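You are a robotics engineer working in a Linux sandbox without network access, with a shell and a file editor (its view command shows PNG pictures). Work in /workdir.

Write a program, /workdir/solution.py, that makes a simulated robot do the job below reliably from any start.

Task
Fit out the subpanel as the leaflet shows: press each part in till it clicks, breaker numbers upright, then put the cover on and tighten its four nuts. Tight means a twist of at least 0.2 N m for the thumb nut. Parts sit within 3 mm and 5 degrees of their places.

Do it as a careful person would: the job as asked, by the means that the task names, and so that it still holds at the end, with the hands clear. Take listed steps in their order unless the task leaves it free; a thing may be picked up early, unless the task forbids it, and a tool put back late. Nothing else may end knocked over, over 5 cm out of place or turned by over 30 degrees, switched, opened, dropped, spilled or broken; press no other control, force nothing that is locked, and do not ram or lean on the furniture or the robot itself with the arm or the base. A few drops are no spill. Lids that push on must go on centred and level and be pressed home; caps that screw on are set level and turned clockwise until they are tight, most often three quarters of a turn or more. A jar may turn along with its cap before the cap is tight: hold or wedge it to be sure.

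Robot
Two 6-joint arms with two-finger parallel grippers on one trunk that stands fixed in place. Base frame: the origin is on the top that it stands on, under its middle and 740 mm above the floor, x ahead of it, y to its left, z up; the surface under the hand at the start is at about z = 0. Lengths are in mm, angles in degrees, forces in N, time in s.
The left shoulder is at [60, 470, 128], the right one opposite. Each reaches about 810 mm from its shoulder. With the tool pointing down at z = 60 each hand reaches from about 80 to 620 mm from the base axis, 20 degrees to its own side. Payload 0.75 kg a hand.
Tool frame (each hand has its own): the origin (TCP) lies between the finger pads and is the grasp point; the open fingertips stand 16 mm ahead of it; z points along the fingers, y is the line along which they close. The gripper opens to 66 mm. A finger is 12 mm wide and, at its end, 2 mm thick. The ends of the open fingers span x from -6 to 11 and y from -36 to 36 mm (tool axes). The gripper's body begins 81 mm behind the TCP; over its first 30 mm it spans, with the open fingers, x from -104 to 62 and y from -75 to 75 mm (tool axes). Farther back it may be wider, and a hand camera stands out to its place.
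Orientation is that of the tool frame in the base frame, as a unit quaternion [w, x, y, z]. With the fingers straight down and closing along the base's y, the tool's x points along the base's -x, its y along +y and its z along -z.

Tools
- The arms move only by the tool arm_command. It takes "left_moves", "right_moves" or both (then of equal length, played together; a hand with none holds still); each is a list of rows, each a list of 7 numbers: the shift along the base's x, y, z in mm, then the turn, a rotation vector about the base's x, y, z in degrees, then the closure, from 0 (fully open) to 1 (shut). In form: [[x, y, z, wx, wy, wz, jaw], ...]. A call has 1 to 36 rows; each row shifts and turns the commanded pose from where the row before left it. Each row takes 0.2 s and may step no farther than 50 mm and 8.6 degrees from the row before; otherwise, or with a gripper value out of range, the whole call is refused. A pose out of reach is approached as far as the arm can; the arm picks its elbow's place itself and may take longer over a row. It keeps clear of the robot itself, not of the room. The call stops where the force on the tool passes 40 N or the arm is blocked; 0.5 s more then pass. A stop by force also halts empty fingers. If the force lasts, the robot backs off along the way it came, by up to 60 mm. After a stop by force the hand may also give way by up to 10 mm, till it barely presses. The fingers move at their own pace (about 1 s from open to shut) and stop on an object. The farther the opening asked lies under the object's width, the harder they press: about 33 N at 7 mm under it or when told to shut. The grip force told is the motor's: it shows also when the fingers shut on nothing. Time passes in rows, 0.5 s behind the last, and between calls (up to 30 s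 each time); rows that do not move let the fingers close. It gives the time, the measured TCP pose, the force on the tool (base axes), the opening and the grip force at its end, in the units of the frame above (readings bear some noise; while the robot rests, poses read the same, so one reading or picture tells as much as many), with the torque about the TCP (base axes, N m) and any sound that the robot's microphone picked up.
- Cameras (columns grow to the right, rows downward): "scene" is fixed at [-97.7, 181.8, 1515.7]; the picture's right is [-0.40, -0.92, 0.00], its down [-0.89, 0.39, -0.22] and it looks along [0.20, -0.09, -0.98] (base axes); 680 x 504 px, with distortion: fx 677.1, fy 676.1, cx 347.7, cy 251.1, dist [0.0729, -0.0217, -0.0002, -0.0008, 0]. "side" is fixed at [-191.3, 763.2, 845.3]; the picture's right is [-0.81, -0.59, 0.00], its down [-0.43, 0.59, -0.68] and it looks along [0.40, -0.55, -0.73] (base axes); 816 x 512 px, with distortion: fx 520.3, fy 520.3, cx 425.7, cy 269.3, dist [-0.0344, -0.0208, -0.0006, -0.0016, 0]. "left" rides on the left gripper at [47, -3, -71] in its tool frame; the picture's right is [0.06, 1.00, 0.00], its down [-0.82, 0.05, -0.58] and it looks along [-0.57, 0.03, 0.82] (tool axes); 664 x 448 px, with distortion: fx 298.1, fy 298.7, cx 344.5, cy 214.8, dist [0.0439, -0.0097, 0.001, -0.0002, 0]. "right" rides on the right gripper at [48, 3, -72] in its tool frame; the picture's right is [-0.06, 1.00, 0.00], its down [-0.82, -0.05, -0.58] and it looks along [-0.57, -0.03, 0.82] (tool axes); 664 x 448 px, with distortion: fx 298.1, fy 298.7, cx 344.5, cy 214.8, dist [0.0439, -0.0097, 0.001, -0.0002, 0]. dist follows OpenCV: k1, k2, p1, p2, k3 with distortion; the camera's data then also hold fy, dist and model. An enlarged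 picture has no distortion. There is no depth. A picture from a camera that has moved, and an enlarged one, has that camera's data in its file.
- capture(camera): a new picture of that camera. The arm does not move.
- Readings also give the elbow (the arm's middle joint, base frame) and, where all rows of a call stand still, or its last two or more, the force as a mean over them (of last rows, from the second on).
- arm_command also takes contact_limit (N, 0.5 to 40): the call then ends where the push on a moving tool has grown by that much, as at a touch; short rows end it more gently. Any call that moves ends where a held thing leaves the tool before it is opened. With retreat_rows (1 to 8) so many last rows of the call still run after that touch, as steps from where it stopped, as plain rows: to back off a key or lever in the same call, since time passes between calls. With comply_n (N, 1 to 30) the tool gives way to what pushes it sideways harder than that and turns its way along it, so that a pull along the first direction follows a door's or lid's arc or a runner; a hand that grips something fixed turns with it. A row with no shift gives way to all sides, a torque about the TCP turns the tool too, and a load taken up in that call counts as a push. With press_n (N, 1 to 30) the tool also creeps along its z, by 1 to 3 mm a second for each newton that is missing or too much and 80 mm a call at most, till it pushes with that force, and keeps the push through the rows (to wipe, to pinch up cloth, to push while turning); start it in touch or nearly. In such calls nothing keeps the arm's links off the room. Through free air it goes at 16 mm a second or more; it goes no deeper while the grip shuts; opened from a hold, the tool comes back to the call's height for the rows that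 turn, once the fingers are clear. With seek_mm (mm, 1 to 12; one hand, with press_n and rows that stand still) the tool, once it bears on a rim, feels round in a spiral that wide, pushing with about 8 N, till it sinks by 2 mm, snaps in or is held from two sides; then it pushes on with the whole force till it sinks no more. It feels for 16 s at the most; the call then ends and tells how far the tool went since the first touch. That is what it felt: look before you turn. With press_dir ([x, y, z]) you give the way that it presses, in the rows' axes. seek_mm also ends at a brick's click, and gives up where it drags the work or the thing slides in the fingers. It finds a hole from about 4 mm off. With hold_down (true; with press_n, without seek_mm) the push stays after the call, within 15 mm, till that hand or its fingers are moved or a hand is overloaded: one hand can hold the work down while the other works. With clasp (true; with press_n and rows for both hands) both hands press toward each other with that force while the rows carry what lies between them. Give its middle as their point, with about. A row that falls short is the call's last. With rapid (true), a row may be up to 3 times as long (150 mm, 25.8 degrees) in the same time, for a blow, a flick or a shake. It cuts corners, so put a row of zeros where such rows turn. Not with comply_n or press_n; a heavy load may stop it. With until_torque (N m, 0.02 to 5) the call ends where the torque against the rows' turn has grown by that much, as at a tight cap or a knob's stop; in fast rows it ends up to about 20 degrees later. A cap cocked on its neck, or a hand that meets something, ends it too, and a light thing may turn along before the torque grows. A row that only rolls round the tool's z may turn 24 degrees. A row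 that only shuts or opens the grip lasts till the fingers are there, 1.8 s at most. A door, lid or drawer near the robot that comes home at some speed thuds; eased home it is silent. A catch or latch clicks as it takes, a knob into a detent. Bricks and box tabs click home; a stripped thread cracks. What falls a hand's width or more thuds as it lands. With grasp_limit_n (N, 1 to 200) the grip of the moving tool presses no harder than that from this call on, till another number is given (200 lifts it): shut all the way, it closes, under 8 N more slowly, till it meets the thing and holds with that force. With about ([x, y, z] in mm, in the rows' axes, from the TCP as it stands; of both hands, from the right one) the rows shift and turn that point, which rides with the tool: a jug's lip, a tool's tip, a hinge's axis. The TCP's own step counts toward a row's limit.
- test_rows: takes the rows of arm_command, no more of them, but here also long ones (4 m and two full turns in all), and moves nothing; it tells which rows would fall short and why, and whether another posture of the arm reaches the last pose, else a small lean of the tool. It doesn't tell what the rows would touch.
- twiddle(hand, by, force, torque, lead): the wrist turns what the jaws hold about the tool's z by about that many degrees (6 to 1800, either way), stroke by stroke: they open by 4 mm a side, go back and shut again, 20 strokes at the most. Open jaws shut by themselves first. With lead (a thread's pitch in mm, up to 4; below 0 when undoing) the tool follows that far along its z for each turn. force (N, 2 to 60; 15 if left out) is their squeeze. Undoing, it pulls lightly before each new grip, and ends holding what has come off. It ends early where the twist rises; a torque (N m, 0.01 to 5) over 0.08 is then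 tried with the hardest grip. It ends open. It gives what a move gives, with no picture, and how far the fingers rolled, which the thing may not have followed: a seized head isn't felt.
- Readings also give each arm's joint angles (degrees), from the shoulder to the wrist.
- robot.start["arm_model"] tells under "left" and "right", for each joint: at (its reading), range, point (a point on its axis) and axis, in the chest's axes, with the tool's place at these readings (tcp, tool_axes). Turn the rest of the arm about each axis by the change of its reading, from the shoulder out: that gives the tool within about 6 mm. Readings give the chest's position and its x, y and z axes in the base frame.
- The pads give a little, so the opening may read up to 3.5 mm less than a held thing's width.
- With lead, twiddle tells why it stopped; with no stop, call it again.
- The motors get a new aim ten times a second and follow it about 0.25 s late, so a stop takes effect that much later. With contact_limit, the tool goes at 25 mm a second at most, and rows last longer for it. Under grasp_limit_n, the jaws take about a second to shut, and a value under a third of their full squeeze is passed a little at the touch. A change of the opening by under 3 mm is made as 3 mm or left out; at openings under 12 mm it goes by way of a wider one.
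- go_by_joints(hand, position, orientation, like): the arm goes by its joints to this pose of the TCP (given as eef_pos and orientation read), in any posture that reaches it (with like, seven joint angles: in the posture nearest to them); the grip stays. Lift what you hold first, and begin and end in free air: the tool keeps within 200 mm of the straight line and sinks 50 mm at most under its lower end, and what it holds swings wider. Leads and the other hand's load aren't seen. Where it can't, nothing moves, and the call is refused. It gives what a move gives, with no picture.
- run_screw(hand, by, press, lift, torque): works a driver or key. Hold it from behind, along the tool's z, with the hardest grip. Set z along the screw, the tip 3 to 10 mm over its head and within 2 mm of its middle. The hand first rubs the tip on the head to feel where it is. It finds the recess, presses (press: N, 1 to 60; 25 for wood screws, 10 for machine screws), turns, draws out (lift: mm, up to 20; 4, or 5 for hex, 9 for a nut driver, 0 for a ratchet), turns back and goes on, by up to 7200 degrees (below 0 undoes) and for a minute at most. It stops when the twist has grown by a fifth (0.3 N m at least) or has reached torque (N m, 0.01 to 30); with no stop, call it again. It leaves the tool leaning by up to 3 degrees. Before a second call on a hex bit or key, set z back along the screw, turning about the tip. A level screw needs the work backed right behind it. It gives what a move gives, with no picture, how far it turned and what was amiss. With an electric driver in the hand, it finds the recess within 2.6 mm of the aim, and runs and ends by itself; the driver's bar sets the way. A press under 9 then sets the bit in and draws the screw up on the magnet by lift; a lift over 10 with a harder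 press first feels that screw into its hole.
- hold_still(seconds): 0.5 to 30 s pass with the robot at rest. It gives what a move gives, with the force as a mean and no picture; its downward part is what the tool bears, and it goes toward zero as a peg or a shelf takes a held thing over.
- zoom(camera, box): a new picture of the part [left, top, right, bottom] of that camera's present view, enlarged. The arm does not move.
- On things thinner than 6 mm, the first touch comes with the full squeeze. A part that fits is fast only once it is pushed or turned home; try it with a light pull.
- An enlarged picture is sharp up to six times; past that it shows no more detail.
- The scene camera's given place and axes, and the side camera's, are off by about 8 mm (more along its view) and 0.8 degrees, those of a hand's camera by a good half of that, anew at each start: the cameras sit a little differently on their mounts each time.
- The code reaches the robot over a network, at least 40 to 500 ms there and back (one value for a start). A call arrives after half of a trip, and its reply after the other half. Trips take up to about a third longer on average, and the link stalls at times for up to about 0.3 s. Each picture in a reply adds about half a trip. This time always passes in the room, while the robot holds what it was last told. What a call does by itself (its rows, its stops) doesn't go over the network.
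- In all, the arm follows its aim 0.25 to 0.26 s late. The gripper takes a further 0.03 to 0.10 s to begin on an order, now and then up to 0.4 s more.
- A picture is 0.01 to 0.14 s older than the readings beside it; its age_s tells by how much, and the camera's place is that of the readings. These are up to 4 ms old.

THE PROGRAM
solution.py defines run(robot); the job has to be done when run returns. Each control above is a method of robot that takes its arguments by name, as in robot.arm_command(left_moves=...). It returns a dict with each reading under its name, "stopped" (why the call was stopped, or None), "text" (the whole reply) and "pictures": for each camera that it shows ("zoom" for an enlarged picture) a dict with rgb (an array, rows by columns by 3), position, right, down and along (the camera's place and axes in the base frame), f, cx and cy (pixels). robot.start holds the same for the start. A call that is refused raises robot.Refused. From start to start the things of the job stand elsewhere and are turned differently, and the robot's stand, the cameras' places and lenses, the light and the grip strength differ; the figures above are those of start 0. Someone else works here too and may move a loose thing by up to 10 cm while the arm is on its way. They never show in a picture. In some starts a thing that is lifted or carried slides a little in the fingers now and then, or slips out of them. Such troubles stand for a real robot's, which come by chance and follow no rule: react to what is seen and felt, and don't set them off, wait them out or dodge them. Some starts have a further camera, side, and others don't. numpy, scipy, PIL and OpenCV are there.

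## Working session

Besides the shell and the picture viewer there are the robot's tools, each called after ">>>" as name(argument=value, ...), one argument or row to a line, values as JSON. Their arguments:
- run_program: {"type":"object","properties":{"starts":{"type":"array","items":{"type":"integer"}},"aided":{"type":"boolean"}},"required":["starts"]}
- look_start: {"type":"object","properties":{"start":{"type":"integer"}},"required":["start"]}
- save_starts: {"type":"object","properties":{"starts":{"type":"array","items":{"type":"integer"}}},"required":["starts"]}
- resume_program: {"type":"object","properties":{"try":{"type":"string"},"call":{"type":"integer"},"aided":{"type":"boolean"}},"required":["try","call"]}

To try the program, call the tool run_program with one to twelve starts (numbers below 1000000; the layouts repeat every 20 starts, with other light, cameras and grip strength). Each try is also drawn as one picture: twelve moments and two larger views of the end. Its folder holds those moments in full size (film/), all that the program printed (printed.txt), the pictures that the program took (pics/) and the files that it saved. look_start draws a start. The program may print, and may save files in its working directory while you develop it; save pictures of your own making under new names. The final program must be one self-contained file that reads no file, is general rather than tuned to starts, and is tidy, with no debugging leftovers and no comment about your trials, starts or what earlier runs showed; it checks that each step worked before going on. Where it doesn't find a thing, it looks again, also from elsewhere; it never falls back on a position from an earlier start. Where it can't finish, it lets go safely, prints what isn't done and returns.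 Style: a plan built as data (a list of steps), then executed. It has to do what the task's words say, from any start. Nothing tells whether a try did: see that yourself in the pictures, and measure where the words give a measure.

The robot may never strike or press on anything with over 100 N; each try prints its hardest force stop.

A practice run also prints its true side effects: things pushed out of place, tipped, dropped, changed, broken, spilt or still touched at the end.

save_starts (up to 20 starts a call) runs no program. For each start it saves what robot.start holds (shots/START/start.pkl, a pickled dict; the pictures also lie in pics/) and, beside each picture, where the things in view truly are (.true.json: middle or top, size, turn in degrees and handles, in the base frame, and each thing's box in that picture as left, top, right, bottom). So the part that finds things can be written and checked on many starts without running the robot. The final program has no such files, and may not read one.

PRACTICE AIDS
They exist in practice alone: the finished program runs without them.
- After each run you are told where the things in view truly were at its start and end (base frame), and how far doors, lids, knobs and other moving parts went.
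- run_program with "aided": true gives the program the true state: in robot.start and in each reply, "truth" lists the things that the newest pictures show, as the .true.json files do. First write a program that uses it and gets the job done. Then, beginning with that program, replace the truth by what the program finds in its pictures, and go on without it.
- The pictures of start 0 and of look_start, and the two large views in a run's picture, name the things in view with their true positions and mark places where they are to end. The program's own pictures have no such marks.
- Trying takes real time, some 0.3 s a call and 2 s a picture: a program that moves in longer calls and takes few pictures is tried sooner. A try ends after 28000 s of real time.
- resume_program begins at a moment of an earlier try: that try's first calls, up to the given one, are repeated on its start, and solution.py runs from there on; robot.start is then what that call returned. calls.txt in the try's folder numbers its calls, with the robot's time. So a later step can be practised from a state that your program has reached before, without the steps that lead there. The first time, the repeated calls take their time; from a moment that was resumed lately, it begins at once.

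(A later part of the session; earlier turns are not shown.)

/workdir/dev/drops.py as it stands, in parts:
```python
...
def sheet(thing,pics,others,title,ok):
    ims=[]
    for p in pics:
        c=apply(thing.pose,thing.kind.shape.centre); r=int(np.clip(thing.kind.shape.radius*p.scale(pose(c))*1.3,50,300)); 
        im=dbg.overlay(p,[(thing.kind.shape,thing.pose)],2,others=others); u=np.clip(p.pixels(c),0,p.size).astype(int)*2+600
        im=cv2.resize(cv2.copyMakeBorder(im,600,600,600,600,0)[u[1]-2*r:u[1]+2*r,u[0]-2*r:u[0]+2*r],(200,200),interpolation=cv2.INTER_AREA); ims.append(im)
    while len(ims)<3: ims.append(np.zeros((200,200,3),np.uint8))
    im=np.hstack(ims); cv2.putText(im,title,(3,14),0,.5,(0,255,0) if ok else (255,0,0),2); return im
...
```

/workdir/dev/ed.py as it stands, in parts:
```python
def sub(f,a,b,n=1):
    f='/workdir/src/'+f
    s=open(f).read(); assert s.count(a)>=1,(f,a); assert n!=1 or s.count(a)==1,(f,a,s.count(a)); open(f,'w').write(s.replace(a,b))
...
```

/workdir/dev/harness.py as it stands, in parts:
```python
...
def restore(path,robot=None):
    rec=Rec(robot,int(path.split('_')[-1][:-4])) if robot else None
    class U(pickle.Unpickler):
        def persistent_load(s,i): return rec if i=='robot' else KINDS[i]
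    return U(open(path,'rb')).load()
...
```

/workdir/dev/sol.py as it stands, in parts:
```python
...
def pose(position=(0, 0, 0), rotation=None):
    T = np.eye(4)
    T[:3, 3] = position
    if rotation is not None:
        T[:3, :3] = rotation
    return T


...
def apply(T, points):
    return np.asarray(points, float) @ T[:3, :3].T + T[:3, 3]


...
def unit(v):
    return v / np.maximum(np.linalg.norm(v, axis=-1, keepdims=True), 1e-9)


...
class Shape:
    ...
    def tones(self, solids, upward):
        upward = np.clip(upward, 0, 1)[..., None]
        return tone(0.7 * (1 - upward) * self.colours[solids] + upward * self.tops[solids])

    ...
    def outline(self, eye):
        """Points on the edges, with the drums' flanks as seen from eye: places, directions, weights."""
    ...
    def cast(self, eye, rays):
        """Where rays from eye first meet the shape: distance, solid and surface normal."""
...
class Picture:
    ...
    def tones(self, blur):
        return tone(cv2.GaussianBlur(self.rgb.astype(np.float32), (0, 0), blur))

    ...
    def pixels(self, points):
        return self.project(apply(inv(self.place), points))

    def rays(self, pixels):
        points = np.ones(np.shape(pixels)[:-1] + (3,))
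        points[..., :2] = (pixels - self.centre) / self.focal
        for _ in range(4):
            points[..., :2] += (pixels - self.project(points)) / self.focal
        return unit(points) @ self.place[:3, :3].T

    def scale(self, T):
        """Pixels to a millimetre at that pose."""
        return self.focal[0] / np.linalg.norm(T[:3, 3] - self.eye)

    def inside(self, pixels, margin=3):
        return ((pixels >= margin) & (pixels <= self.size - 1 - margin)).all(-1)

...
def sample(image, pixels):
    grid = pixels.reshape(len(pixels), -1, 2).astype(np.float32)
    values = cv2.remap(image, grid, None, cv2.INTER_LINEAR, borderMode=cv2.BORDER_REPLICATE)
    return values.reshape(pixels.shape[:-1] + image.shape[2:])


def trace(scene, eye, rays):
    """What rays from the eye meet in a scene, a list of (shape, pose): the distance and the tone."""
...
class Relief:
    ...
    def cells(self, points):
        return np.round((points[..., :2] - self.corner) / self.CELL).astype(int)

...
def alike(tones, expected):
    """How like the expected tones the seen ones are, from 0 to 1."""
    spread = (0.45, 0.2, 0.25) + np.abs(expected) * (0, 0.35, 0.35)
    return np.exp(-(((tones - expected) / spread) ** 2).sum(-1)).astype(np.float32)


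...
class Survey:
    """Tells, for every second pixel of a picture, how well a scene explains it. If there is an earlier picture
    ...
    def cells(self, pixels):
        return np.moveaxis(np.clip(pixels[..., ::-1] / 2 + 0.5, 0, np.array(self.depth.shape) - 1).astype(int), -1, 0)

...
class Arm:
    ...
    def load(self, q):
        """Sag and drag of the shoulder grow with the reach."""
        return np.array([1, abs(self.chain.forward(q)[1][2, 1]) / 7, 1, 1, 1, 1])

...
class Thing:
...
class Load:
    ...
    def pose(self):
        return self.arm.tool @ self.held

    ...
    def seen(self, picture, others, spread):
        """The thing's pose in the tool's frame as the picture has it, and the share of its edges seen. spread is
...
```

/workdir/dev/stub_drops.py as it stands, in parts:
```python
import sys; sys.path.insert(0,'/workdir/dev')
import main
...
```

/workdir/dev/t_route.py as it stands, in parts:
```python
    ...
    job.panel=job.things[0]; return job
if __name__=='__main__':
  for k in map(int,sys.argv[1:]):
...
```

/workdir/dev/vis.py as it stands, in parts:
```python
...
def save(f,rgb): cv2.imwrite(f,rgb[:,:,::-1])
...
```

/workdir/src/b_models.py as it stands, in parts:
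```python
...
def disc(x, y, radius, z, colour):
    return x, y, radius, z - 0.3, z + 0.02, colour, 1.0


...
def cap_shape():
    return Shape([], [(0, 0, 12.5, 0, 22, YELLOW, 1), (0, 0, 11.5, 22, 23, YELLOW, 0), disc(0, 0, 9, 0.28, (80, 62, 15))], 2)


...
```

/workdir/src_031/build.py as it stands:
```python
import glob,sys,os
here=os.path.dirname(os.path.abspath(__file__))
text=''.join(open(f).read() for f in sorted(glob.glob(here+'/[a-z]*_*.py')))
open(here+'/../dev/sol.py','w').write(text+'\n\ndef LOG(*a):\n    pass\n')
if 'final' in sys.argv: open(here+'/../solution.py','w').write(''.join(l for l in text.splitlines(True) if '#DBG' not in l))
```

```bash
cd /workdir; cat > dev/grades.py <<'E'
import re,glob,sys
n=bad=0
for f in sorted(glob.glob(f'/workdir/runs/{sys.argv[1]}_start*/log.txt')):
    last=''
    for l in open(f):
        if ' identify ' in l: last=l[l.index('['):].strip()
        m=re.match(r'#(\d+) GRADE (.*) (True|False) at (\[.*\]) tilt (\d+) yaw (-?\d+) \| truth \((.*), (.*), (.*)\)',l)
        if not m: continue
        k,name,ok,at,tilt,yaw,d,tt,ty=m.groups(); ok=ok=='True'; d=float(d); n+=ok
        dy=(int(yaw)-float(ty)-90+180)%360-180 if 'breaker' in name and float(tt)<20 else 0
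        if ok and (d>4 or abs(int(tilt)-float(tt))>14 or abs(dy)>10) or not ok and d<25:
            bad+=ok; print(f.split('start')[1][:-8],k,name,ok,at,'tilt',tilt,'true',tt,'d',d,'dyaw',dy,re.sub(' +',' ',last))
print(n,'accepted',bad,'wrong')
E
python dev/grades.py 033
```

```text
0 556 lug cover True [568. -65.   7.] tilt 61 true 90 d 5.0 dyaw 0 [0. 0.57 0.96 0.12 0. 0. 1.06 1.14]
0 604 lug cover True [ 442. -390.   11.] tilt 86 true 87 d 4.1 dyaw 0 [0. 0.74 0.95 0.14 0.48 0. 0.65 1.16]
1 353 lug cover True [ 486. -416.    7.] tilt 83 true 89 d 5.8 dyaw 0 [0. 0.74 0.95 0.13 0.56 0. 1.3 1.01]
1 597 double breaker False [ 324. -215.   51.] tilt 118 true 157 d 6.6 dyaw 0 [0. 0.26 0.88 0.01 0. 0. 0.42 0.95]
1 603 double breaker False [ 324. -216.   52.] tilt 119 true 157 d 6.1 dyaw 0 [0. 0.29 0.84 0.01 0. 0. 0.79 0.64]
1 642 double breaker False [ 319. -219.   58.] tilt 134 true 157 d 5.0 dyaw 0 [0. 0.22 0.83 0.02 0. 0. 4.43 0.74]
1 698 double breaker False [ 307. -214.   64.] tilt 90 true 157 d 17.1 dyaw 0 [1. 0.12 0.98 0. 0.13 0. 0.99 0.22]
1 717 double breaker False [ 322. -215.   50.] tilt 130 true 157 d 6.5 dyaw 0 [0. 0.27 0.89 0.02 0. 0. 0. 0.95]
1 867 double breaker False [ 324. -216.   51.] tilt 126 true 157 d 5.9 dyaw 0 [0. 0.26 0.89 0.02 0. 0. 0. 0.95]
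1 873 double breaker False [ 324. -219.   64.] tilt 90 true 157 d 12.0 dyaw 0 [1. 0.24 0.88 0. 0.14 0. 3.75 0.2 ]
1 893 double breaker False [ 305. -221.   64.] tilt 90 true 157 d 17.7 dyaw 0 [1. 0.1 0.66 0. 0.05 0. 0.99 0.11]
1 920 double breaker False [ 309. -216.   52.] tilt 90 true 157 d 10.6 dyaw 0 [1. 0.11 0.9 0.03 0.1 0. 0.25 0.79]
1 969 double breaker False [ 321. -216.   59.] tilt 111 true 157 d 7.2 dyaw 0 [0. 0.22 0.94 0.02 0.17 0. 1.54 0.74]
1 988 double breaker False [ 315. -220.   60.] tilt 0 true 157 d 8.5 dyaw 0 [1. 0.18 0.91 0.01 0.11 0. 0.48 0.82]
1 1138 double breaker False [ 324. -216.   53.] tilt 126 true 157 d 5.5 dyaw 0 [0. 0.26 0.87 0.02 0. 0. 0.76 0.92]
1 1144 double breaker False [ 321. -217.   61.] tilt 138 true 157 d 8.5 dyaw 0 [0. 0.38 0.8 0.01 0. 3.23 2.14 0.55]
1 1183 double breaker False [ 318. -218.   56.] tilt 134 true 157 d 3.7 dyaw 0 [0. 0.23 0.85 0.03 0. 0. 3.49 0.75]
1 1239 double breaker False [ 305. -217.   58.] tilt 132 true 157 d 15.1 dyaw 0 [0. 0.17 0.95 0.02 0. 2.21 1.88 0.75]
1 1258 double breaker False [ 322. -217.   50.] tilt 134 true 157 d 4.9 dyaw 0 [0. 0.24 0.87 0.02 0. 0. 0.45 0.92]
1 1408 double breaker False [ 323. -216.   51.] tilt 127 true 157 d 5.5 dyaw 0 [0. 0.32 0.89 0.01 0. 0. 0.74 0.98]
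1 1414 double breaker False [ 324. -215.   54.] tilt 126 true 157 d 5.9 dyaw 0 [0. 0.28 0.83 0.01 0. 0. 0.75 0.7 ]
1 1461 double breaker False [ 313. -223.   53.] tilt 177 true 157 d 7.3 dyaw 0 [0. 0.17 0.93 0.02 0.13 0. 0. 0.8 ]
1 1511 double breaker False [ 318. -214.   52.] tilt 90 true 157 d 5.3 dyaw 0 [1. 0.12 0.93 0. 0.07 0. 0. 0.16]
1 1796 yellow breaker False [ 239. -221.   49.] tilt 167 true 159 d 16.0 dyaw 0 [ 0. 0.26 0.96 0.01 0.17 0. 41.24 0.71]
1 1808 yellow breaker False [ 252. -226.   43.] tilt 153 true 159 d 6.3 dyaw 0 [0. 0.2 0.75 0.01 0. 0. 0.3 0.62]
1 1814 yellow breaker False [ 266. -232.   39.] tilt 102 true 159 d 16.3 dyaw 0 [0. 0.14 0.72 0.02 0. 0. 4.98 0.66]
1 2086 yellow breaker False [ 246. -210.   38.] tilt 140 true 159 d 16.6 dyaw 0 [0. 0.24 0.75 0.01 0. 0. 0. 0.59]
1 2098 yellow breaker False [ 244. -221.   44.] tilt 142 true 159 d 11.2 dyaw 0 [0. 0.24 0.59 0.01 0. 0. 0.04 0.67]
1 2104 yellow breaker False [ 260. -222.   50.] tilt 91 true 159 d 6.8 dyaw 0 [0. 0.2 0.71 0.01 0. 0.94 0. 0.73]
1 2186 yellow breaker False [ 260. -200.   38.] tilt 175 true 159 d 23.8 dyaw 0 [0. 0.23 0.77 0.01 0.09 0. 0.46 0.71]
1 2373 yellow breaker False [ 259. -234.   34.] tilt 129 true 159 d 17.7 dyaw 0 [0. 0.1 0.33 0.02 0. 0. 7.52 0.6 ]
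1 2385 yellow breaker False [ 244. -228.   42.] tilt 139 true 159 d 13.2 dyaw 0 [0. 0.28 0.6 0.01 0. 0. 1.42 0.68]
1 2391 yellow breaker False [ 272. -227.   52.] tilt 90 true 159 d 19.0 dyaw 0 [1. 0.07 0.9 0.01 0.12 0. 0. 0.72]
1 2479 yellow breaker False [ 260. -199.   41.] tilt 174 true 159 d 23.8 dyaw 0 [0. 0.27 0.45 0.01 0.07 0. 0.48 0.76]
1 2661 yellow breaker False [ 246. -235.   39.] tilt 150 true 159 d 16.9 dyaw 0 [ 0. 0.3 0.75 0.01 0. 0. 13.77 0.71]
1 2673 yellow breaker False [ 244. -231.   43.] tilt 139 true 159 d 14.7 dyaw 0 [0. 0.26 0.57 0.01 0. 0. 0.75 0.74]
1 2679 yellow breaker False [ 259. -222.   25.] tilt 95 true 159 d 21.9 dyaw 0 [0. 0.08 0.6 0.02 0.22 0. 0.22 0.65]
1 2689 yellow breaker True [240. -74.  47.] tilt 166 true 159 d 148.5 dyaw 0 [ 0. 0.36 0.75 0.01 0.14 0. 40.76 0.78]
12 89 bushing True [322.  24.  35.] tilt 90 true 90 d 6.5 dyaw 0 [1. 0.77 0.99 0.1 0.04 0. 0. 1.5 ]
12 180 neutral bar True [183.  33.  13.] tilt 0 true 0 d 5.6 dyaw 0 [1. 0.63 0.9 0.03 0.22 0. 0. 1.19]
12 232 ground bar True [ 524. -242.    7.] tilt 87 true 90 d 10.4 dyaw 0 [0. 0.68 0.86 0.06 0.04 0. 0. 1.31]
12 256 ground bar True [ 440. -403.    9.] tilt 90 true 90 d 11.5 dyaw 0 [1. 0.7 0.87 0.07 0.03 0. 0. 1.38]
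12 279 ground bar True [ 438. -403.   13.] tilt 0 true 0 d 11.7 dyaw 0 [ 1. 0.78 0.63 0.04 0.23 -0. 0. 1.26]
12 353 lug cover True [167. -15.  12.] tilt 180 true 180 d 7.5 dyaw 0 [ 1. 0.59 0.81 0.13 0.48 -0. 0. 1.05]
12 377 lug cover True [ 463. -400.   11.] tilt 84 true 90 d 11.5 dyaw 0 [0. 0.76 0.93 0.13 0.54 0. 0.8 1.13]
12 412 lug cover True [ 386. -432.   12.] tilt 90 true 89 d 9.9 dyaw 0 [1. 0.74 0.92 0.13 0.54 0. 0. 1.2 ]
12 434 lug cover True [ 452. -404.   12.] tilt 180 true 180 d 11.1 dyaw 0 [ 1. 0.65 0.77 0.15 0.52 -0. 0. 1.07]
12 457 lug cover True [ 448. -404.   12.] tilt 88 true 87 d 11.0 dyaw 0 [0. 0.73 0.95 0.13 0.5 0. 0.31 1.15]
12 480 lug cover True [ 455. -409.   12.] tilt 180 true 180 d 11.6 dyaw 0 [ 1. 0.63 0.8 0.15 0.52 -0. 0. 1.06]
12 501 lug cover True [ 451. -405.   12.] tilt 90 true 87 d 12.1 dyaw 0 [1. 0.66 0.92 0.13 0.59 0. 0. 1.1 ]
12 525 lug cover True [ 452. -404.   12.] tilt 0 true 0 d 11.5 dyaw 0 [1. 0.7 0.88 0.12 0. 0. 0. 1.41]
12 600 lug cover True [ 433. -132.   12.] tilt 90 true 90 d 7.9 dyaw 0 [1. 0.65 0.96 0.11 0.43 0. 0. 1.18]
12 621 lug cover True [ 449. -399.   12.] tilt 85 true 90 d 10.0 dyaw 0 [0. 0.83 0.95 0.14 0.16 0. 0.29 1.41]
12 644 lug cover True [ 455. -409.   12.] tilt 180 true 180 d 11.3 dyaw 0 [ 1. 0.59 0.78 0.15 0.52 -0. 0. 1.02]
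12 665 lug cover True [ 448. -403.   11.] tilt 87 true 87 d 11.3 dyaw 0 [0. 0.7 0.96 0.13 0.45 0. 0.56 1.15]
12 687 lug cover True [ 453. -406.   12.] tilt 180 true 180 d 11.1 dyaw 0 [ 1. 0.66 0.79 0.15 0.51 -0. 0. 1.09]
12 709 lug cover True [ 451. -401.   12.] tilt 87 true 89 d 10.6 dyaw 0 [0. 0.7 0.95 0.13 0.44 0. 0.52 1.15]
12 734 lug cover True [ 451. -405.   12.] tilt 180 true 180 d 12.0 dyaw 0 [ 1. 0.64 0.78 0.15 0.49 -0. 0. 1.07]
12 757 lug cover True [ 450. -407.   12.] tilt 90 true 90 d 11.3 dyaw 0 [1. 0.7 0.92 0.13 0.53 0. 0. 1.16]
12 780 lug cover True [ 452. -403.   12.] tilt 0 true 0 d 11.2 dyaw 0 [1. 0.75 0.82 0.12 0.01 0. 0. 1.42]
12 850 double breaker False [258. 149.  51.] tilt 83 true 105 d 21.7 dyaw 0 [0. 0.2 0.91 0.01 0.07 0. 0.25 0.76]
12 856 double breaker False [263. 132.  50.] tilt 96 true 105 d 4.6 dyaw 0 [0. 0.23 0.89 0.01 0.08 0. 0. 0.83]
12 866 double breaker False [257. 135.  44.] tilt 90 true 105 d 9.7 dyaw 0 [0. 0.19 0.94 0.01 0.11 0. 0.51 0.52]
12 877 double breaker False [270. 109.  52.] tilt 90 true 105 d 21.5 dyaw 0 [1. 0.07 0.63 0.01 0.09 0.02 0. 0.44]
12 888 double breaker True [270. 130.  44.] tilt 177 true 105 d 7.0 dyaw 0 [0. 0.36 0.91 0.05 0.13 0. 0.9 0.94]
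12 932 double breaker False [259. 134.  40.] tilt 90 true 104 d 8.1 dyaw 0 [1. 0.16 0.94 0.01 0. 0. 4.53 0.55]
12 943 double breaker False [272. 113.  52.] tilt 90 true 104 d 21.4 dyaw 0 [1. 0.09 0.63 0. 0.03 0. 8.52 0.2 ]
12 954 double breaker True [270. 133.  44.] tilt 177 true 104 d 7.8 dyaw 0 [0. 0.35 0.88 0.04 0.12 0. 0.91 0.86]
12 998 double breaker False [260. 136.  49.] tilt 85 true 105 d 7.2 dyaw 0 [0. 0.2 0.92 0.01 0.04 0. 5.12 0.38]
12 1020 double breaker False [268. 139.  50.] tilt 99 true 105 d 5.4 dyaw 0 [ 0. 0.23 0.93 0.01 0.08 0. 14.03 0.47]
12 1040 double breaker False [275. 145.  46.] tilt 91 true 105 d 12.3 dyaw 0 [0. 0.13 0.92 0.01 0.08 0. 0.58 0.57]
12 1094 double breaker False [261. 139.  42.] tilt 95 true 105 d 7.0 dyaw 0 [0. 0.14 0.93 0.01 0.1 0. 0.23 0.71]
12 1244 double breaker False [272. 153.  52.] tilt 147 true 105 d 19.0 dyaw 0 [0. 0.23 0.89 0. 0. 0. 0. 0.49]
12 1250 double breaker False [259. 145.  46.] tilt 88 true 105 d 11.4 dyaw 0 [0. 0.16 0.94 0.01 0.04 0. 5.93 0.39]
12 1261 double breaker False [266. 118.  54.] tilt 126 true 105 d 19.5 dyaw 0 [0. 0.19 0.63 0. 0. 0. 4.53 0.33]
12 1342 double breaker False [258. 140.  54.] tilt 83 true 105 d 12.0 dyaw 0 [0. 0.14 0.93 0.01 0.06 0. 8.99 0.62]
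12 1370 double breaker False [275. 126.  44.] tilt 85 true 105 d 13.6 dyaw 0 [0. 0.13 0.63 0.01 0.05 0. 0. 0.77]
12 1510 red breaker False [269.  30.  30.] tilt 115 true 124 d 23.7 dyaw 0 [0. 0.16 0.46 0.01 0. 0. 1.12 0.71]
12 1529 red breaker False [271.  27.  41.] tilt 127 true 124 d 11.9 dyaw 0 [0. 0.17 0.47 0.01 0. 0. 0.37 0.82]
12 1540 red breaker False [269.  22.  44.] tilt 119 true 124 d 9.6 dyaw 0 [0. 0.15 0.39 0.01 0. 0. 3.11 0.63]
12 1801 blue breaker True [ 552. -175.    9.] tilt 89 true 90 d 10.9 dyaw 0 [0. 0.7 0.93 0.09 0.01 0. 0. 1.37]
12 1827 bushing True [ 685. -170.   11.] tilt 0 true 0 d 10.4 dyaw 0 [1. 0.86 0.85 0.06 0.12 0. 0. 1.46]
12 1955 bushing False [261.  52.  38.] tilt 0 true 0 d 22.4 dyaw 0 [1. 0.01 0.39 0.01 0. 0. 0. 0.64]
12 2627 bushing False [261.  52.  38.] tilt 0 true 0 d 22.4 dyaw 0 [1. 0.01 0.39 0.01 0. 0. 0. 0.6 ]
12 2791 blue breaker True [ 409. -363.   34.] tilt 0 true 0 d 11.5 dyaw 0.0 [1. 0.75 0.92 0.07 0.17 0. 0. 1.39]
12 2842 yellow breaker True [ 265. -164.   13.] tilt 90 true 90 d 8.9 dyaw 0 [1. 0.54 0.87 0.06 0. 0. 0. 1.26]
12 2863 yellow breaker True [ 440. -224.   13.] tilt 90 true 90 d 9.5 dyaw 0 [1. 0.54 0.91 0.08 0.02 0. 0. 1.27]
12 2884 yellow breaker True [ 433. -227.   32.] tilt 0 true 0 d 9.9 dyaw 1.0 [0. 0.69 0.87 0.04 0.17 0. 0. 1.26]
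14 588 lug cover True [502. 449.  12.] tilt 0 true 180 d 4.2 dyaw 0 [1. 0.86 0.86 0.14 0.65 0. 0. 1.12]
14 757 lug cover True [387.  59.  26.] tilt 90 true 180 d 258.6 dyaw 0 [1. 0.68 0.89 0.13 0.49 0. 0. 1.15]
14 781 lug cover True [387.  58.  26.] tilt 84 true 180 d 259.5 dyaw 0 [0. 0.72 0.89 0.12 0.43 0. 0.94 1.1 ]
14 805 lug cover True [387.  59.  26.] tilt 90 true 180 d 258.5 dyaw 0 [1. 0.68 0.9 0.12 0.63 0. 0. 1.01]
14 829 lug cover True [387.  58.  26.] tilt 90 true 180 d 258.7 dyaw 0 [1. 0.68 0.89 0.12 0.46 0. 0. 1.01]
14 853 lug cover True [387.  58.  26.] tilt 90 true 180 d 259.4 dyaw 0 [1. 0.59 0.88 0.12 0.54 0. 0. 0.95]
14 901 double breaker True [65. 90. 32.] tilt 156 true 0 d 409.3 dyaw 4.0 [0. 0.81 0.84 0.09 0.12 0. 0. 1.39]
14 922 double breaker True [116.  16.  38.] tilt 90 true 0 d 318.8 dyaw 73.0 [ 1. 0.74 0.96 0.06 0.05 -0. 0. 1.46]
14 946 double breaker True [ 390. -356.   34.] tilt 0 true 0 d 143.5 dyaw -25.0 [ 1. 0.66 0.96 0.08 0.15 -0. 0. 1.33]
14 1012 red breaker True [312.  -9.  38.] tilt 69 true 0 d 234.6 dyaw 161.0 [0. 0.76 0.95 0.05 0.02 0. 4.07 1.27]
14 1034 red breaker True [488. 454.  32.] tilt 1 true 0 d 711.2 dyaw 0.0 [0. 0.87 0.85 0.05 0.22 0. 0. 1.4 ]
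14 1090 blue breaker True [289. -26.  48.] tilt 0 true 0 d 74.9 dyaw -4.0 [1. 0.68 0.88 0.03 0.13 0. 0. 1.33]
14 1110 blue breaker True [ 392. -331.   34.] tilt 0 true 0 d 199.8 dyaw -24.0 [1. 0.75 0.9 0.07 0.15 0. 0. 1.39]
14 1162 yellow breaker True [314. -27.  53.] tilt 89 true 0 d 141.5 dyaw 95.0 [0. 0.59 0.95 0.04 0.06 0. 0. 1.24]
14 1192 yellow breaker True [314. -28.  53.] tilt 90 true 0 d 141.5 dyaw 95.0 [0. 0.63 0.96 0.04 0.06 0. 0. 1.21]
14 1222 yellow breaker True [314. -27.  53.] tilt 89 true 0 d 141.8 dyaw -86.0 [0. 0.63 0.95 0.04 0.06 0. 4.5 1.12]
14 1242 yellow breaker True [ 319. -174.   38.] tilt 90 true 0 d 130.4 dyaw -80.0 [ 1. 0.64 0.84 0.05 0.07 -0. 0. 1.31]
14 1279 yellow breaker True [ 319. -174.   38.] tilt 90 true 0 d 130.6 dyaw 145.0 [ 1. 0.58 0.86 0.05 0.09 -0. 0. 1.23]
14 1301 yellow breaker True [ 236. -139.   34.] tilt 0 true 0 d 41.1 dyaw -174.0 [ 1. 0.82 0.88 0.04 0.13 -0. 0. 1.46]
17 226 neutral bar True [ 420. -416.    9.] tilt 90 true 90 d 4.4 dyaw 0 [1. 0.58 0.95 0.04 0.02 0. 0. 1.32]
17 248 neutral bar True [ 416. -416.   13.] tilt 0 true 0 d 4.3 dyaw 0 [ 1. 0.57 0.81 0.02 0.22 -0. 0. 1.02]
17 429 lug cover True [ 31. 187.  12.] tilt 90 true 89 d 4.9 dyaw 0 [1. 0.54 0.67 0.06 0.33 0. 0. 1.03]
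17 452 lug cover True [488. 498.  12.] tilt 180 true 180 d 4.3 dyaw 0 [1. 0.46 0.65 0.14 0.51 0. 0. 0.88]
17 473 lug cover True [486. 495.  12.] tilt 90 true 89 d 4.9 dyaw 0 [1. 0.49 0.84 0.09 0.49 0. 0. 0.96]
17 494 lug cover True [487. 509.  12.] tilt 0 true 0 d 4.1 dyaw 0 [1. 0.66 0.58 0.09 0. 0. 0. 1.26]
17 577 lug cover True [ 276. -316.    9.] tilt 52 true 180 d 2.8 dyaw 0 [0. 0.37 0.65 0.1 0. 0. 0.37 0.87]
17 825 red breaker True [ 393. -356.   33.] tilt 1 true 0 d 5.0 dyaw 1.0 [0. 0.71 0.89 0.05 0.16 0. 0. 1.29]
17 895 blue breaker False [201.  50.  48.] tilt 180 true 134 d 19.7 dyaw 0 [1. 0.1 0.94 0.01 0.18 0. 0. 0.69]
17 913 blue breaker False [195.  55.  40.] tilt 138 true 134 d 21.3 dyaw 0 [0. 0.21 0.85 0.01 0. 0. 7.16 0.58]
17 937 blue breaker False [204.  66.  47.] tilt 121 true 134 d 5.5 dyaw 0 [ 0. 0.06 0.46 0.01 0. 0. 17.32 0.58]
17 967 blue breaker True [190. 175.  46.] tilt 170 true 134 d 108.6 dyaw 0 [0. 0.5 0.85 0.01 0.15 0. 0.35 0.81]
17 995 blue breaker False [201.  50.  48.] tilt 180 true 134 d 20.1 dyaw 0 [1. 0.1 0.94 0.01 0.2 0. 0. 0.58]
17 1023 blue breaker False [225.  53.  38.] tilt 92 true 134 d 24.8 dyaw 0 [0. 0.18 0.61 0.02 0.12 0. 1.93 0.67]
17 1048 blue breaker True [188. 185.  41.] tilt 173 true 134 d 119.4 dyaw 0 [0. 0.33 0.89 0.01 0.22 0. 0.44 0.9 ]
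17 1072 blue breaker False [199.  48.  52.] tilt 155 true 134 d 22.1 dyaw 0 [0. 0.16 0.93 0.01 0.18 3. 0.36 0.72]
17 1100 blue breaker False [225.  55.  42.] tilt 91 true 134 d 21.9 dyaw 0 [0. 0.18 0.63 0.01 0.09 2.65 0.17 0.78]
17 1181 blue breaker False [206.  68.  50.] tilt 132 true 134 d 3.5 dyaw 0 [0. 0.16 0.83 0.01 0. 0. 5.12 0.58]
17 1478 yellow breaker False [283.  82.  58.] tilt 6 true 12 d 7.3 dyaw -172.0 [0. 0.26 0.6 0.01 0.1 0. 0.7 0.62]
17 1548 yellow breaker True [296.  38.  41.] tilt 86 true 90 d 4.3 dyaw 0 [0. 0.47 0.78 0.05 0.01 1.61 1.38 1.03]
17 1571 yellow breaker True [ 286. -210.   33.] tilt 0 true 0 d 4.4 dyaw 0.0 [0. 0.74 0.79 0.04 0.3 0. 0. 1.21]
3 91 bushing True [382. -85.  16.] tilt 90 true 90 d 4.2 dyaw 0 [1. 0.71 0.85 0.04 0.12 0. 0. 1.36]
3 116 bushing True [382. -85.  15.] tilt 90 true 90 d 4.3 dyaw 0 [0. 0.7 0.91 0.04 0.07 0. 0. 1.25]
3 141 bushing True [382. -85.  16.] tilt 90 true 90 d 4.5 dyaw 0 [1. 0.71 0.91 0.04 0.16 0.01 0. 1.18]
3 166 bushing True [382. -85.  16.] tilt 90 true 90 d 4.4 dyaw 0 [1. 0.72 0.88 0.04 0.15 0. 0. 1.1 ]
3 191 bushing True [382. -85.  15.] tilt 90 true 90 d 4.2 dyaw 0 [0. 0.72 0.87 0.04 0.09 0. 0. 1.01]
3 241 neutral bar True [345. 108.  32.] tilt 80 true 76 d 5.3 dyaw 0 [0. 0.74 0.95 0.09 0. 0.92 1.57 1.33]
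3 263 neutral bar True [140. 124.   9.] tilt 90 true 90 d 5.4 dyaw 0 [1. 0.51 0.96 0.04 0. 0. 0. 1.26]
3 285 neutral bar True [138. 195.  13.] tilt 1 true 0 d 5.7 dyaw 0 [0. 0.57 0.86 0.02 0.19 0.43 0. 1.13]
3 518 lug cover True [ 139. -106.   12.] tilt 180 true 180 d 4.7 dyaw 0 [1. 0.5 0.8 0.12 0.47 0. 0. 0.97]
3 655 lug cover True [420.  23.  27.] tilt 90 true 90 d 4.6 dyaw 0 [1. 0.69 0.9 0.12 0.44 0.02 0. 1.19]
3 676 lug cover True [134.  97.  12.] tilt 90 true 90 d 4.5 dyaw 0 [1. 0.68 0.95 0.12 0.4 0. 0. 1.23]
3 698 lug cover True [133. 172.  12.] tilt 0 true 0 d 5.9 dyaw 0 [1. 0.75 0.81 0.11 0. 0. 0. 1.42]
3 772 double breaker True [ 30. -76.  38.] tilt 90 true 90 d 4.2 dyaw 0 [ 1. 0.72 0.84 0.06 0.08 0. 30.77 1.22]
3 786 yellow breaker True [129.  24.  33.] tilt 1 true 0 d 5.4 dyaw 0.0 [0. 0.76 0.89 0.04 0.17 0. 0. 1.33]
3 811 double breaker True [ 30. -76.  38.] tilt 90 true 90 d 4.1 dyaw 0 [ 1. 0.74 0.87 0.06 0.08 0. 30.79 1.17]
3 836 double breaker True [ 30. -76.  38.] tilt 90 true 90 d 4.2 dyaw 0 [ 1. 0.61 0.87 0.06 0.06 0. 30.77 1.13]
3 886 double breaker True [ 30. -76.  38.] tilt 90 true 90 d 4.1 dyaw 0 [ 1. 0.6 0.88 0.06 0.06 0. 30.79 1.05]
3 921 red breaker True [ 291. -129.   13.] tilt 90 true 90 d 4.4 dyaw 0 [1. 0.48 0.94 0.05 0.01 0. 3.78 1.06]
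3 1050 blue breaker True [139. -42.  34.] tilt 0 true 0 d 4.7 dyaw 0.0 [ 1. 0.63 0.91 0.05 0.17 -0. 0. 1.27]
3 1109 yellow breaker True [283.  14.  35.] tilt 86 true 90 d 5.6 dyaw 0 [0. 0.41 0.9 0.03 0. 0. 1.85 0.98]
3 1129 yellow breaker True [138. 122.  12.] tilt 86 true 90 d 5.7 dyaw 0 [0. 0.6 0.9 0.07 0.01 0. 0.28 1.26]
3 1151 yellow breaker True [130. 195.  34.] tilt 0 true 0 d 5.8 dyaw -1.0 [1. 0.66 0.92 0.04 0.18 0. 0. 1.3 ]
6 175 neutral bar True [159.  12.  13.] tilt 0 true 0 d 4.2 dyaw 0 [ 1. 0.77 0.87 0.03 0.27 -0. 0. 1.34]
6 349 lug cover True [318.  42.  33.] tilt 1 true 0 d 4.1 dyaw 0 [0. 0.84 0.86 0.22 0. 1.78 0. 1.47]
6 370 lug cover True [140.  40.  12.] tilt 0 true 0 d 4.3 dyaw 0 [1. 0.89 0.85 0.11 0. 0. 0. 1.57]
6 506 lug cover True [137.  77.  12.] tilt 90 true 89 d 4.1 dyaw 0 [1. 0.6 0.95 0.15 0.54 0. 0. 1.06]
9 207 neutral bar True [387. 110.  25.] tilt 147 true 132 d 4.8 dyaw 0 [0. 0.78 0.97 0.04 0. 0. 0.25 1.45]
9 631 lug cover True [139.  16.  14.] tilt 86 true 88 d 4.4 dyaw 0 [0. 0.71 0.92 0.14 0.52 0.72 0.25 1.12]
9 987 blue breaker True [272. 128.  52.] tilt 134 true 139 d 8.2 dyaw 0 [0. 0.4 0.94 0.01 0. 1.79 1.17 1.01]
9 1058 blue breaker True [ 388. -348.   34.] tilt 0 true 0 d 4.2 dyaw 0.0 [1. 0.71 0.9 0.07 0.18 0. 0. 1.33]
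9 1169 yellow breaker True [ 391. -357.   33.] tilt 1 true 0 d 4.5 dyaw 0.0 [0. 0.73 0.88 0.05 0.19 0. 0. 1.29]
235 accepted 96 wrong
```

```bash
cd /workdir; cat > dev/raw.py <<'E'
"""raw crops + overlay of saved inspections: raw.py run out start:n ..."""
from harness import *
from sol import *
import sys,vis,drops
ims=[]
for a in sys.argv[3:]:
    s,n=a.split(':'); d=f'/workdir/runs/{sys.argv[1]}_start{s}'
    kind,guesses,others,pics,T0,ok=restore(f'{d}/insp_{n}.pkl'); F,truth=pickle.load(open(f'{d}/feat_{n}.pkl','rb'))
    T=max(F,key=lambda f:f[-1])[0]; c=apply(T,kind.shape.centre); row=[]
    for p in pics:
        r=int(kind.shape.radius*p.scale(pose(c))*1.3+8); u=np.clip(p.pixels(c),0,p.size).astype(int)+300
        im=cv2.copyMakeBorder(p.rgb,300,300,300,300,0)[u[1]-r:u[1]+r,u[0]-r:u[0]+r]
        if 'breaker' in kind.name: im=(255*(im/255)**.6).astype(np.uint8)
        row.append(cv2.resize(im,(200,200),interpolation=cv2.INTER_CUBIC))
    row+=[np.zeros((200,200,3),np.uint8)]*(3-len(row))
    ims.append(np.hstack(row+[drops.sheet(Thing(kind,T),pics,others,a,ok)]))
vis.save(sys.argv[2],np.vstack(ims))
E
python dev/raw.py 033 /tmp/a.png 12:377 12:412 12:434 12:621 12:757 14:588
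```

```text
(no output)
```

View /tmp/a.png

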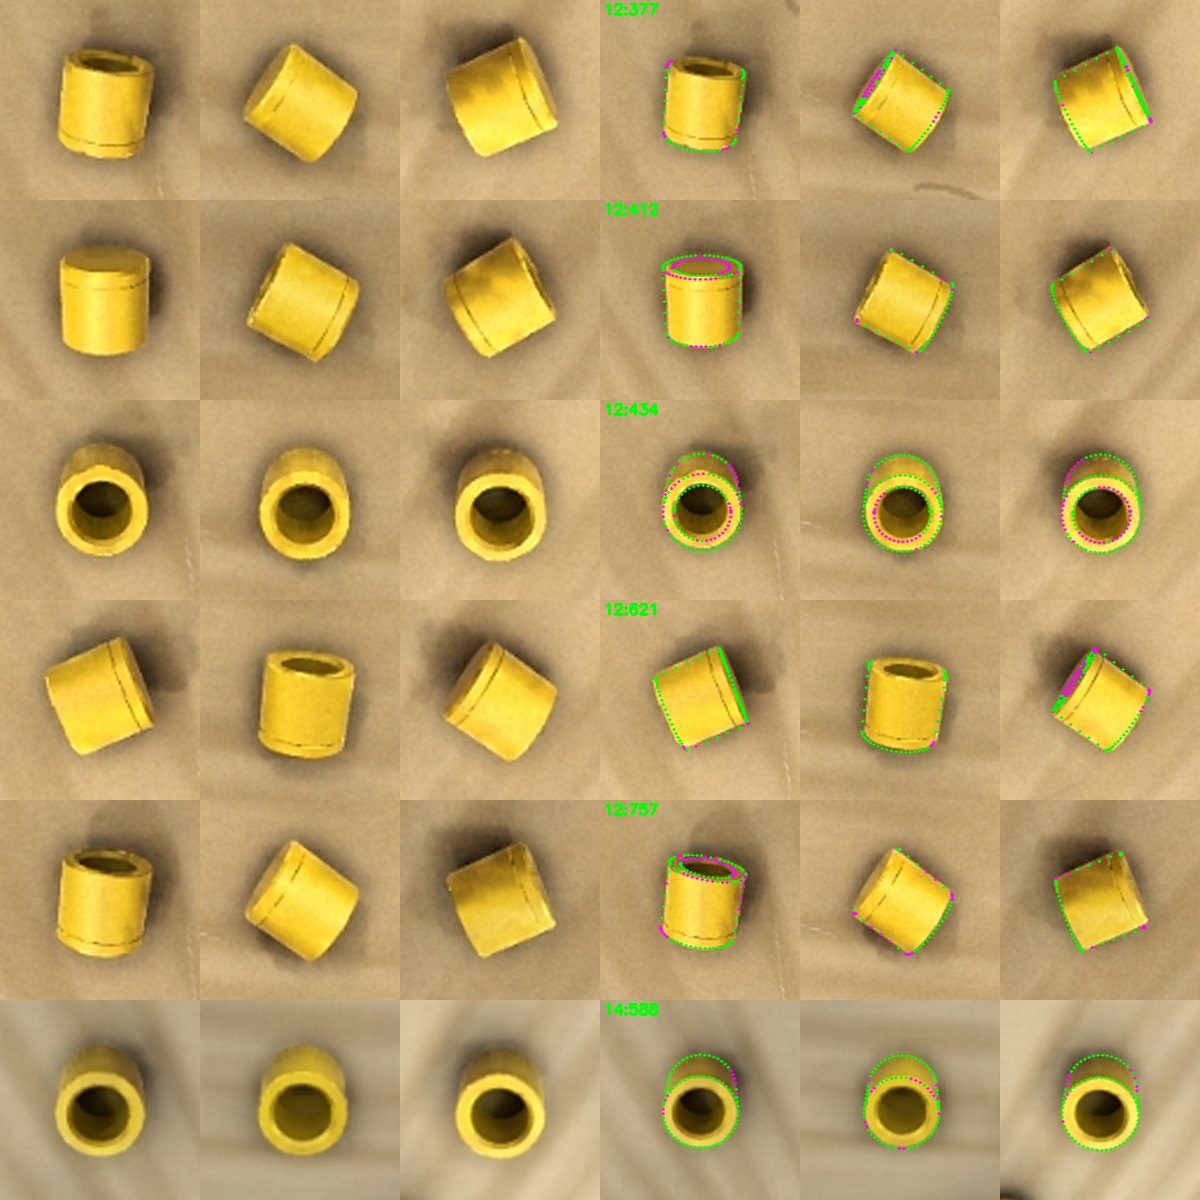

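```bash
cd /workdir; python dev/raw.py 033 /tmp/a.png 1:597 1:1808 12:856 12:888 12:1529 17:1181 17:967
```

```text
(no output)
```

View /tmp/a.png

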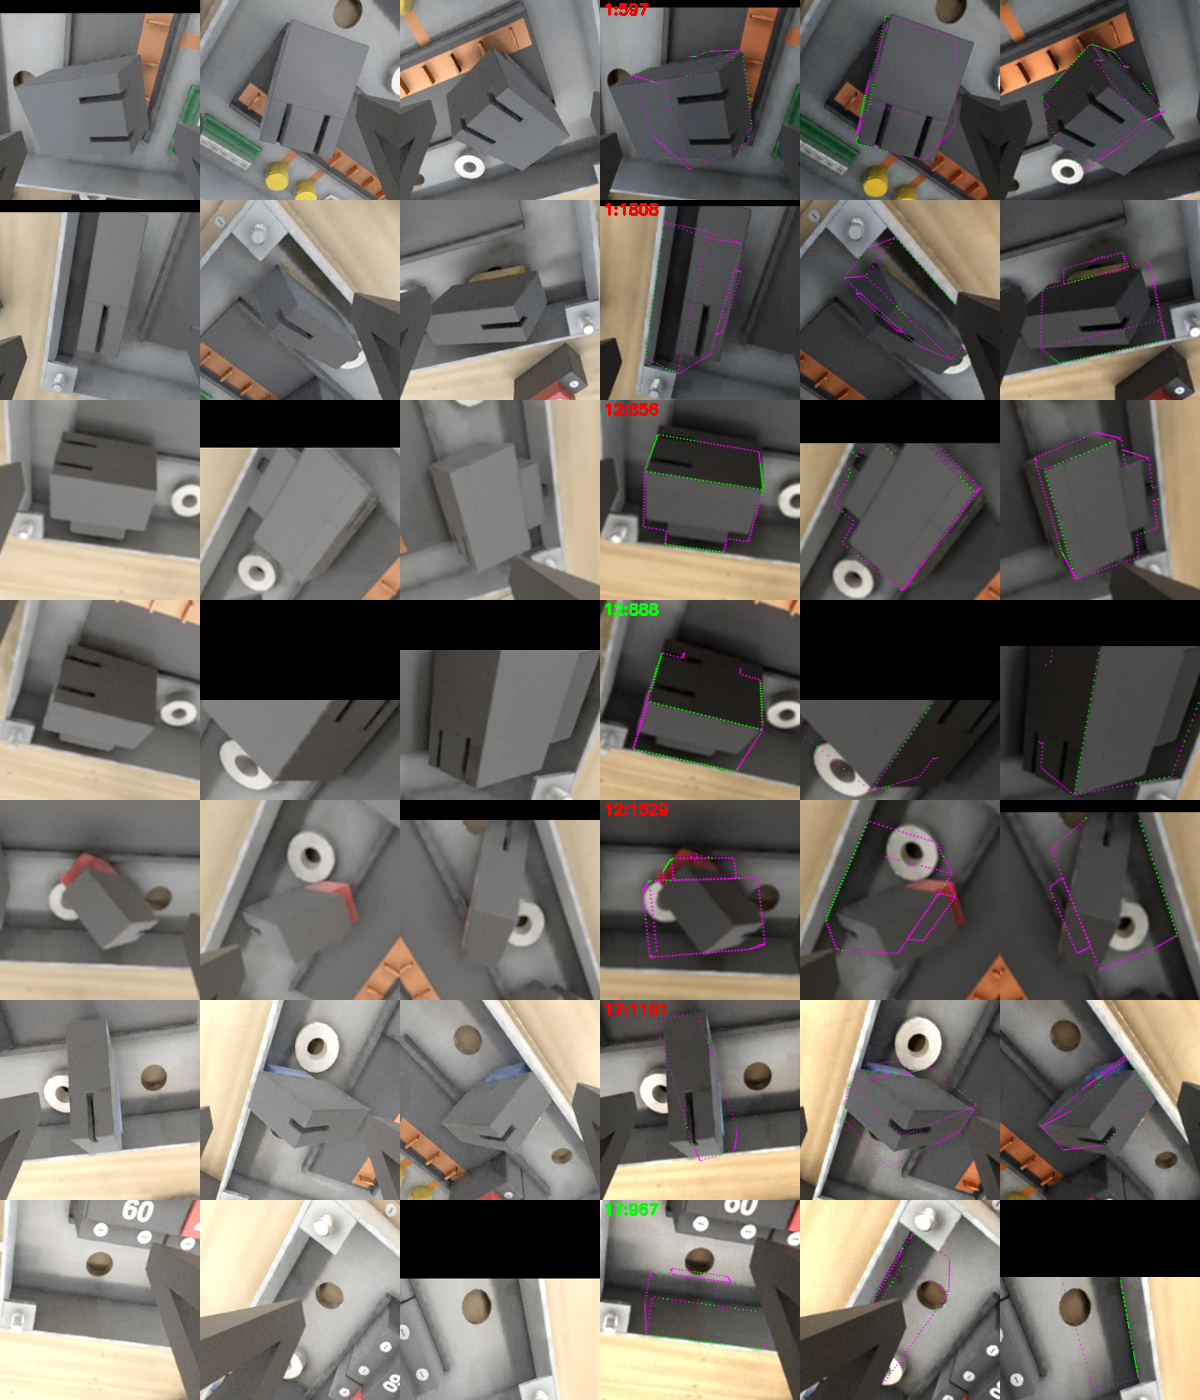

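```bash
cd /workdir; cp -r src src_033
cat > /tmp/e.py <<'E'
import sys; sys.path.insert(0,'/workdir/dev')
from ed import *
sub('b_models.py','disc(0, 0, 9, 0.28, (80, 62, 15))','disc(0, 0, 8.1, 0.28, (80, 62, 15))')
E
python /tmp/e.py; python src/build.py
cat > dev/proto.py <<'E'
from harness import *
from sol import *
SIDES = np.array([(np.cos(a), np.sin(a)) for a in np.radians(range(0, 180, 15))])

@lru_cache(None)
def contours(kind):
    shape, z = kind.shape, np.linspace(-0.995, 0.995, 300)
    views, found = np.c_[np.sqrt(1 - z * z)[:, None] * np.c_[np.cos(359 * z), np.sin(359 * z)], z], []
    for eye in shape.centre + views * (150 + 2 * shape.radius):
        points, tangents, weights = shape.outline(eye)
        across = 0.6 * unit(np.cross(tangents, points - eye))
        (near, solid, normal), (far, other, slope) = (shape.cast(eye, unit(points + side * across - eye)) for side in (1, -1))
        clear = (np.abs(np.minimum(near, 1e4) - np.minimum(far, 1e4)) > 4) | (np.linalg.norm(normal - slope, axis=1) > 1) | (shape.colours[solid] != shape.colours[other]).any(1)
        shown = np.flatnonzero(clear & (shape.cast(eye, unit(points - eye))[0] > np.linalg.norm(points - eye, axis=1) - 0.3))
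        chosen = shown[np.linspace(0, len(shown) - 1, 60).astype(int)]
        lengths = len(shown) / len(shape.points) * np.linalg.norm(np.cross(tangents, unit(points - eye)), axis=1)
        found.append((points[chosen] - shape.centre, tangents[chosen], lengths[chosen]))
    return views, *map(np.array, zip(*found))

def edge_maps(tones, least):
    dx, dy = (cv2.Sobel(tones, -1, *order, scale=1 / 8) for order in ((1, 0), (0, 1)))
    y, x = np.mgrid[-5:6, -5:6]; maps=[]
    grid=np.indices(tones.shape[:2])[::-1].transpose(1,2,0).astype(np.float32)
    for a, b in SIDES:
        along = np.exp(-(a * x + b * y) ** 2 / 0.5 - (a * y - b * x) ** 2 / 12)
        slope, aslant = (np.linalg.norm(cv2.filter2D(np.float32(p) * dx + np.float32(q) * dy, -1, along / along.sum()), axis=-1) for p,q in ((a,b),(-b,a)))
        sides=[sample(slope,grid+s*np.array([a,b])) for s in (1,-1,3,-3)]
        maps.append((slope >= np.maximum(*sides[:2])) & (slope > least + 0.5*(sides[2]+sides[3])*0.7) & (aslant < 0.27 * slope+0.002))
    return maps

class View(Survey):
    def __init__(s,picture,scene,least=0.006):
        Survey.__init__(s,picture,scene)
        _, expected = trace(scene + picture.hand, picture.eye, s.rays.reshape(-1, 3)); expected=expected.reshape(s.seen.shape).astype(np.float32)
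        shade=expected.copy(); shade[...,0]=np.clip(s.seen[...,0],expected[...,0]-0.4,expected[...,0])
        s.explained=cv2.dilate(alike(s.seen,shade),np.ones((3,3)))
        big=cv2.GaussianBlur(cv2.resize(expected,tuple(picture.size)),(0,0),1.2)
        s.fresh=[seen & (cv2.dilate(known.astype(np.uint8),np.ones((7,7)))==0) for seen,known in zip(edge_maps(picture.tones(0.7),least),edge_maps(big,0.005))]
        s.distances=np.array([cv2.distanceTransform((~m).astype(np.uint8),cv2.DIST_L2,3) for m in s.fresh])
    def outlined(s,kind,turns,middles,blur):
        views,points,tangents,lengths=contours(kind); p=s.picture
        view=((p.eye-middles)[...,None,:]@turns@views.T)[...,0,:].argmax(-1)
        cloud=middles[...,None,:]+points[view]@turns.swapaxes(-1,-2)
        pixels=p.pixels(cloud); along=p.pixels(cloud+tangents[view]@turns.swapaxes(-1,-2))-pixels
        side=np.round(np.arctan2(-along[...,0],along[...,1])/np.pi*12).astype(int)%12
        row,column=s.cells(pixels)
        shown=p.inside(pixels)&(np.linalg.norm(cloud-p.eye,axis=-1)<s.depth[row,column]+4)
        x,y=np.moveaxis(np.clip(pixels+.5,0,p.size-1).astype(int),-1,0)
        return (shown*lengths[view]*(1/(1+(s.distances[side,y,x]/blur)**2)-0.3)).mean(-1)
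if __name__=='__main__':
    import sys,vis,colorsys
    ims=[]
    for a in sys.argv[1:]:
        st,n=a.split(':'); kind,guesses,others,pics,T0,ok=restore(f'/workdir/runs/033_start{st}/insp_{n}.pkl'); row=[]
        for p in pics:
            t=time.time(); v=View(p,others); im=(p.rgb*.6).astype(np.uint8)
            for i,m in enumerate(v.fresh): im[m]=np.array(colorsys.hsv_to_rgb(i/12,1,255))
            row.append(im[:300,130:560])
        ims.append(np.hstack(row))
    print(time.time()-t); vis.save('/tmp/a.png',np.vstack(ims))
E
cd dev; python proto.py 1:597 12:1529 17:1181 12:377
```

```text
2.6817591190338135
```

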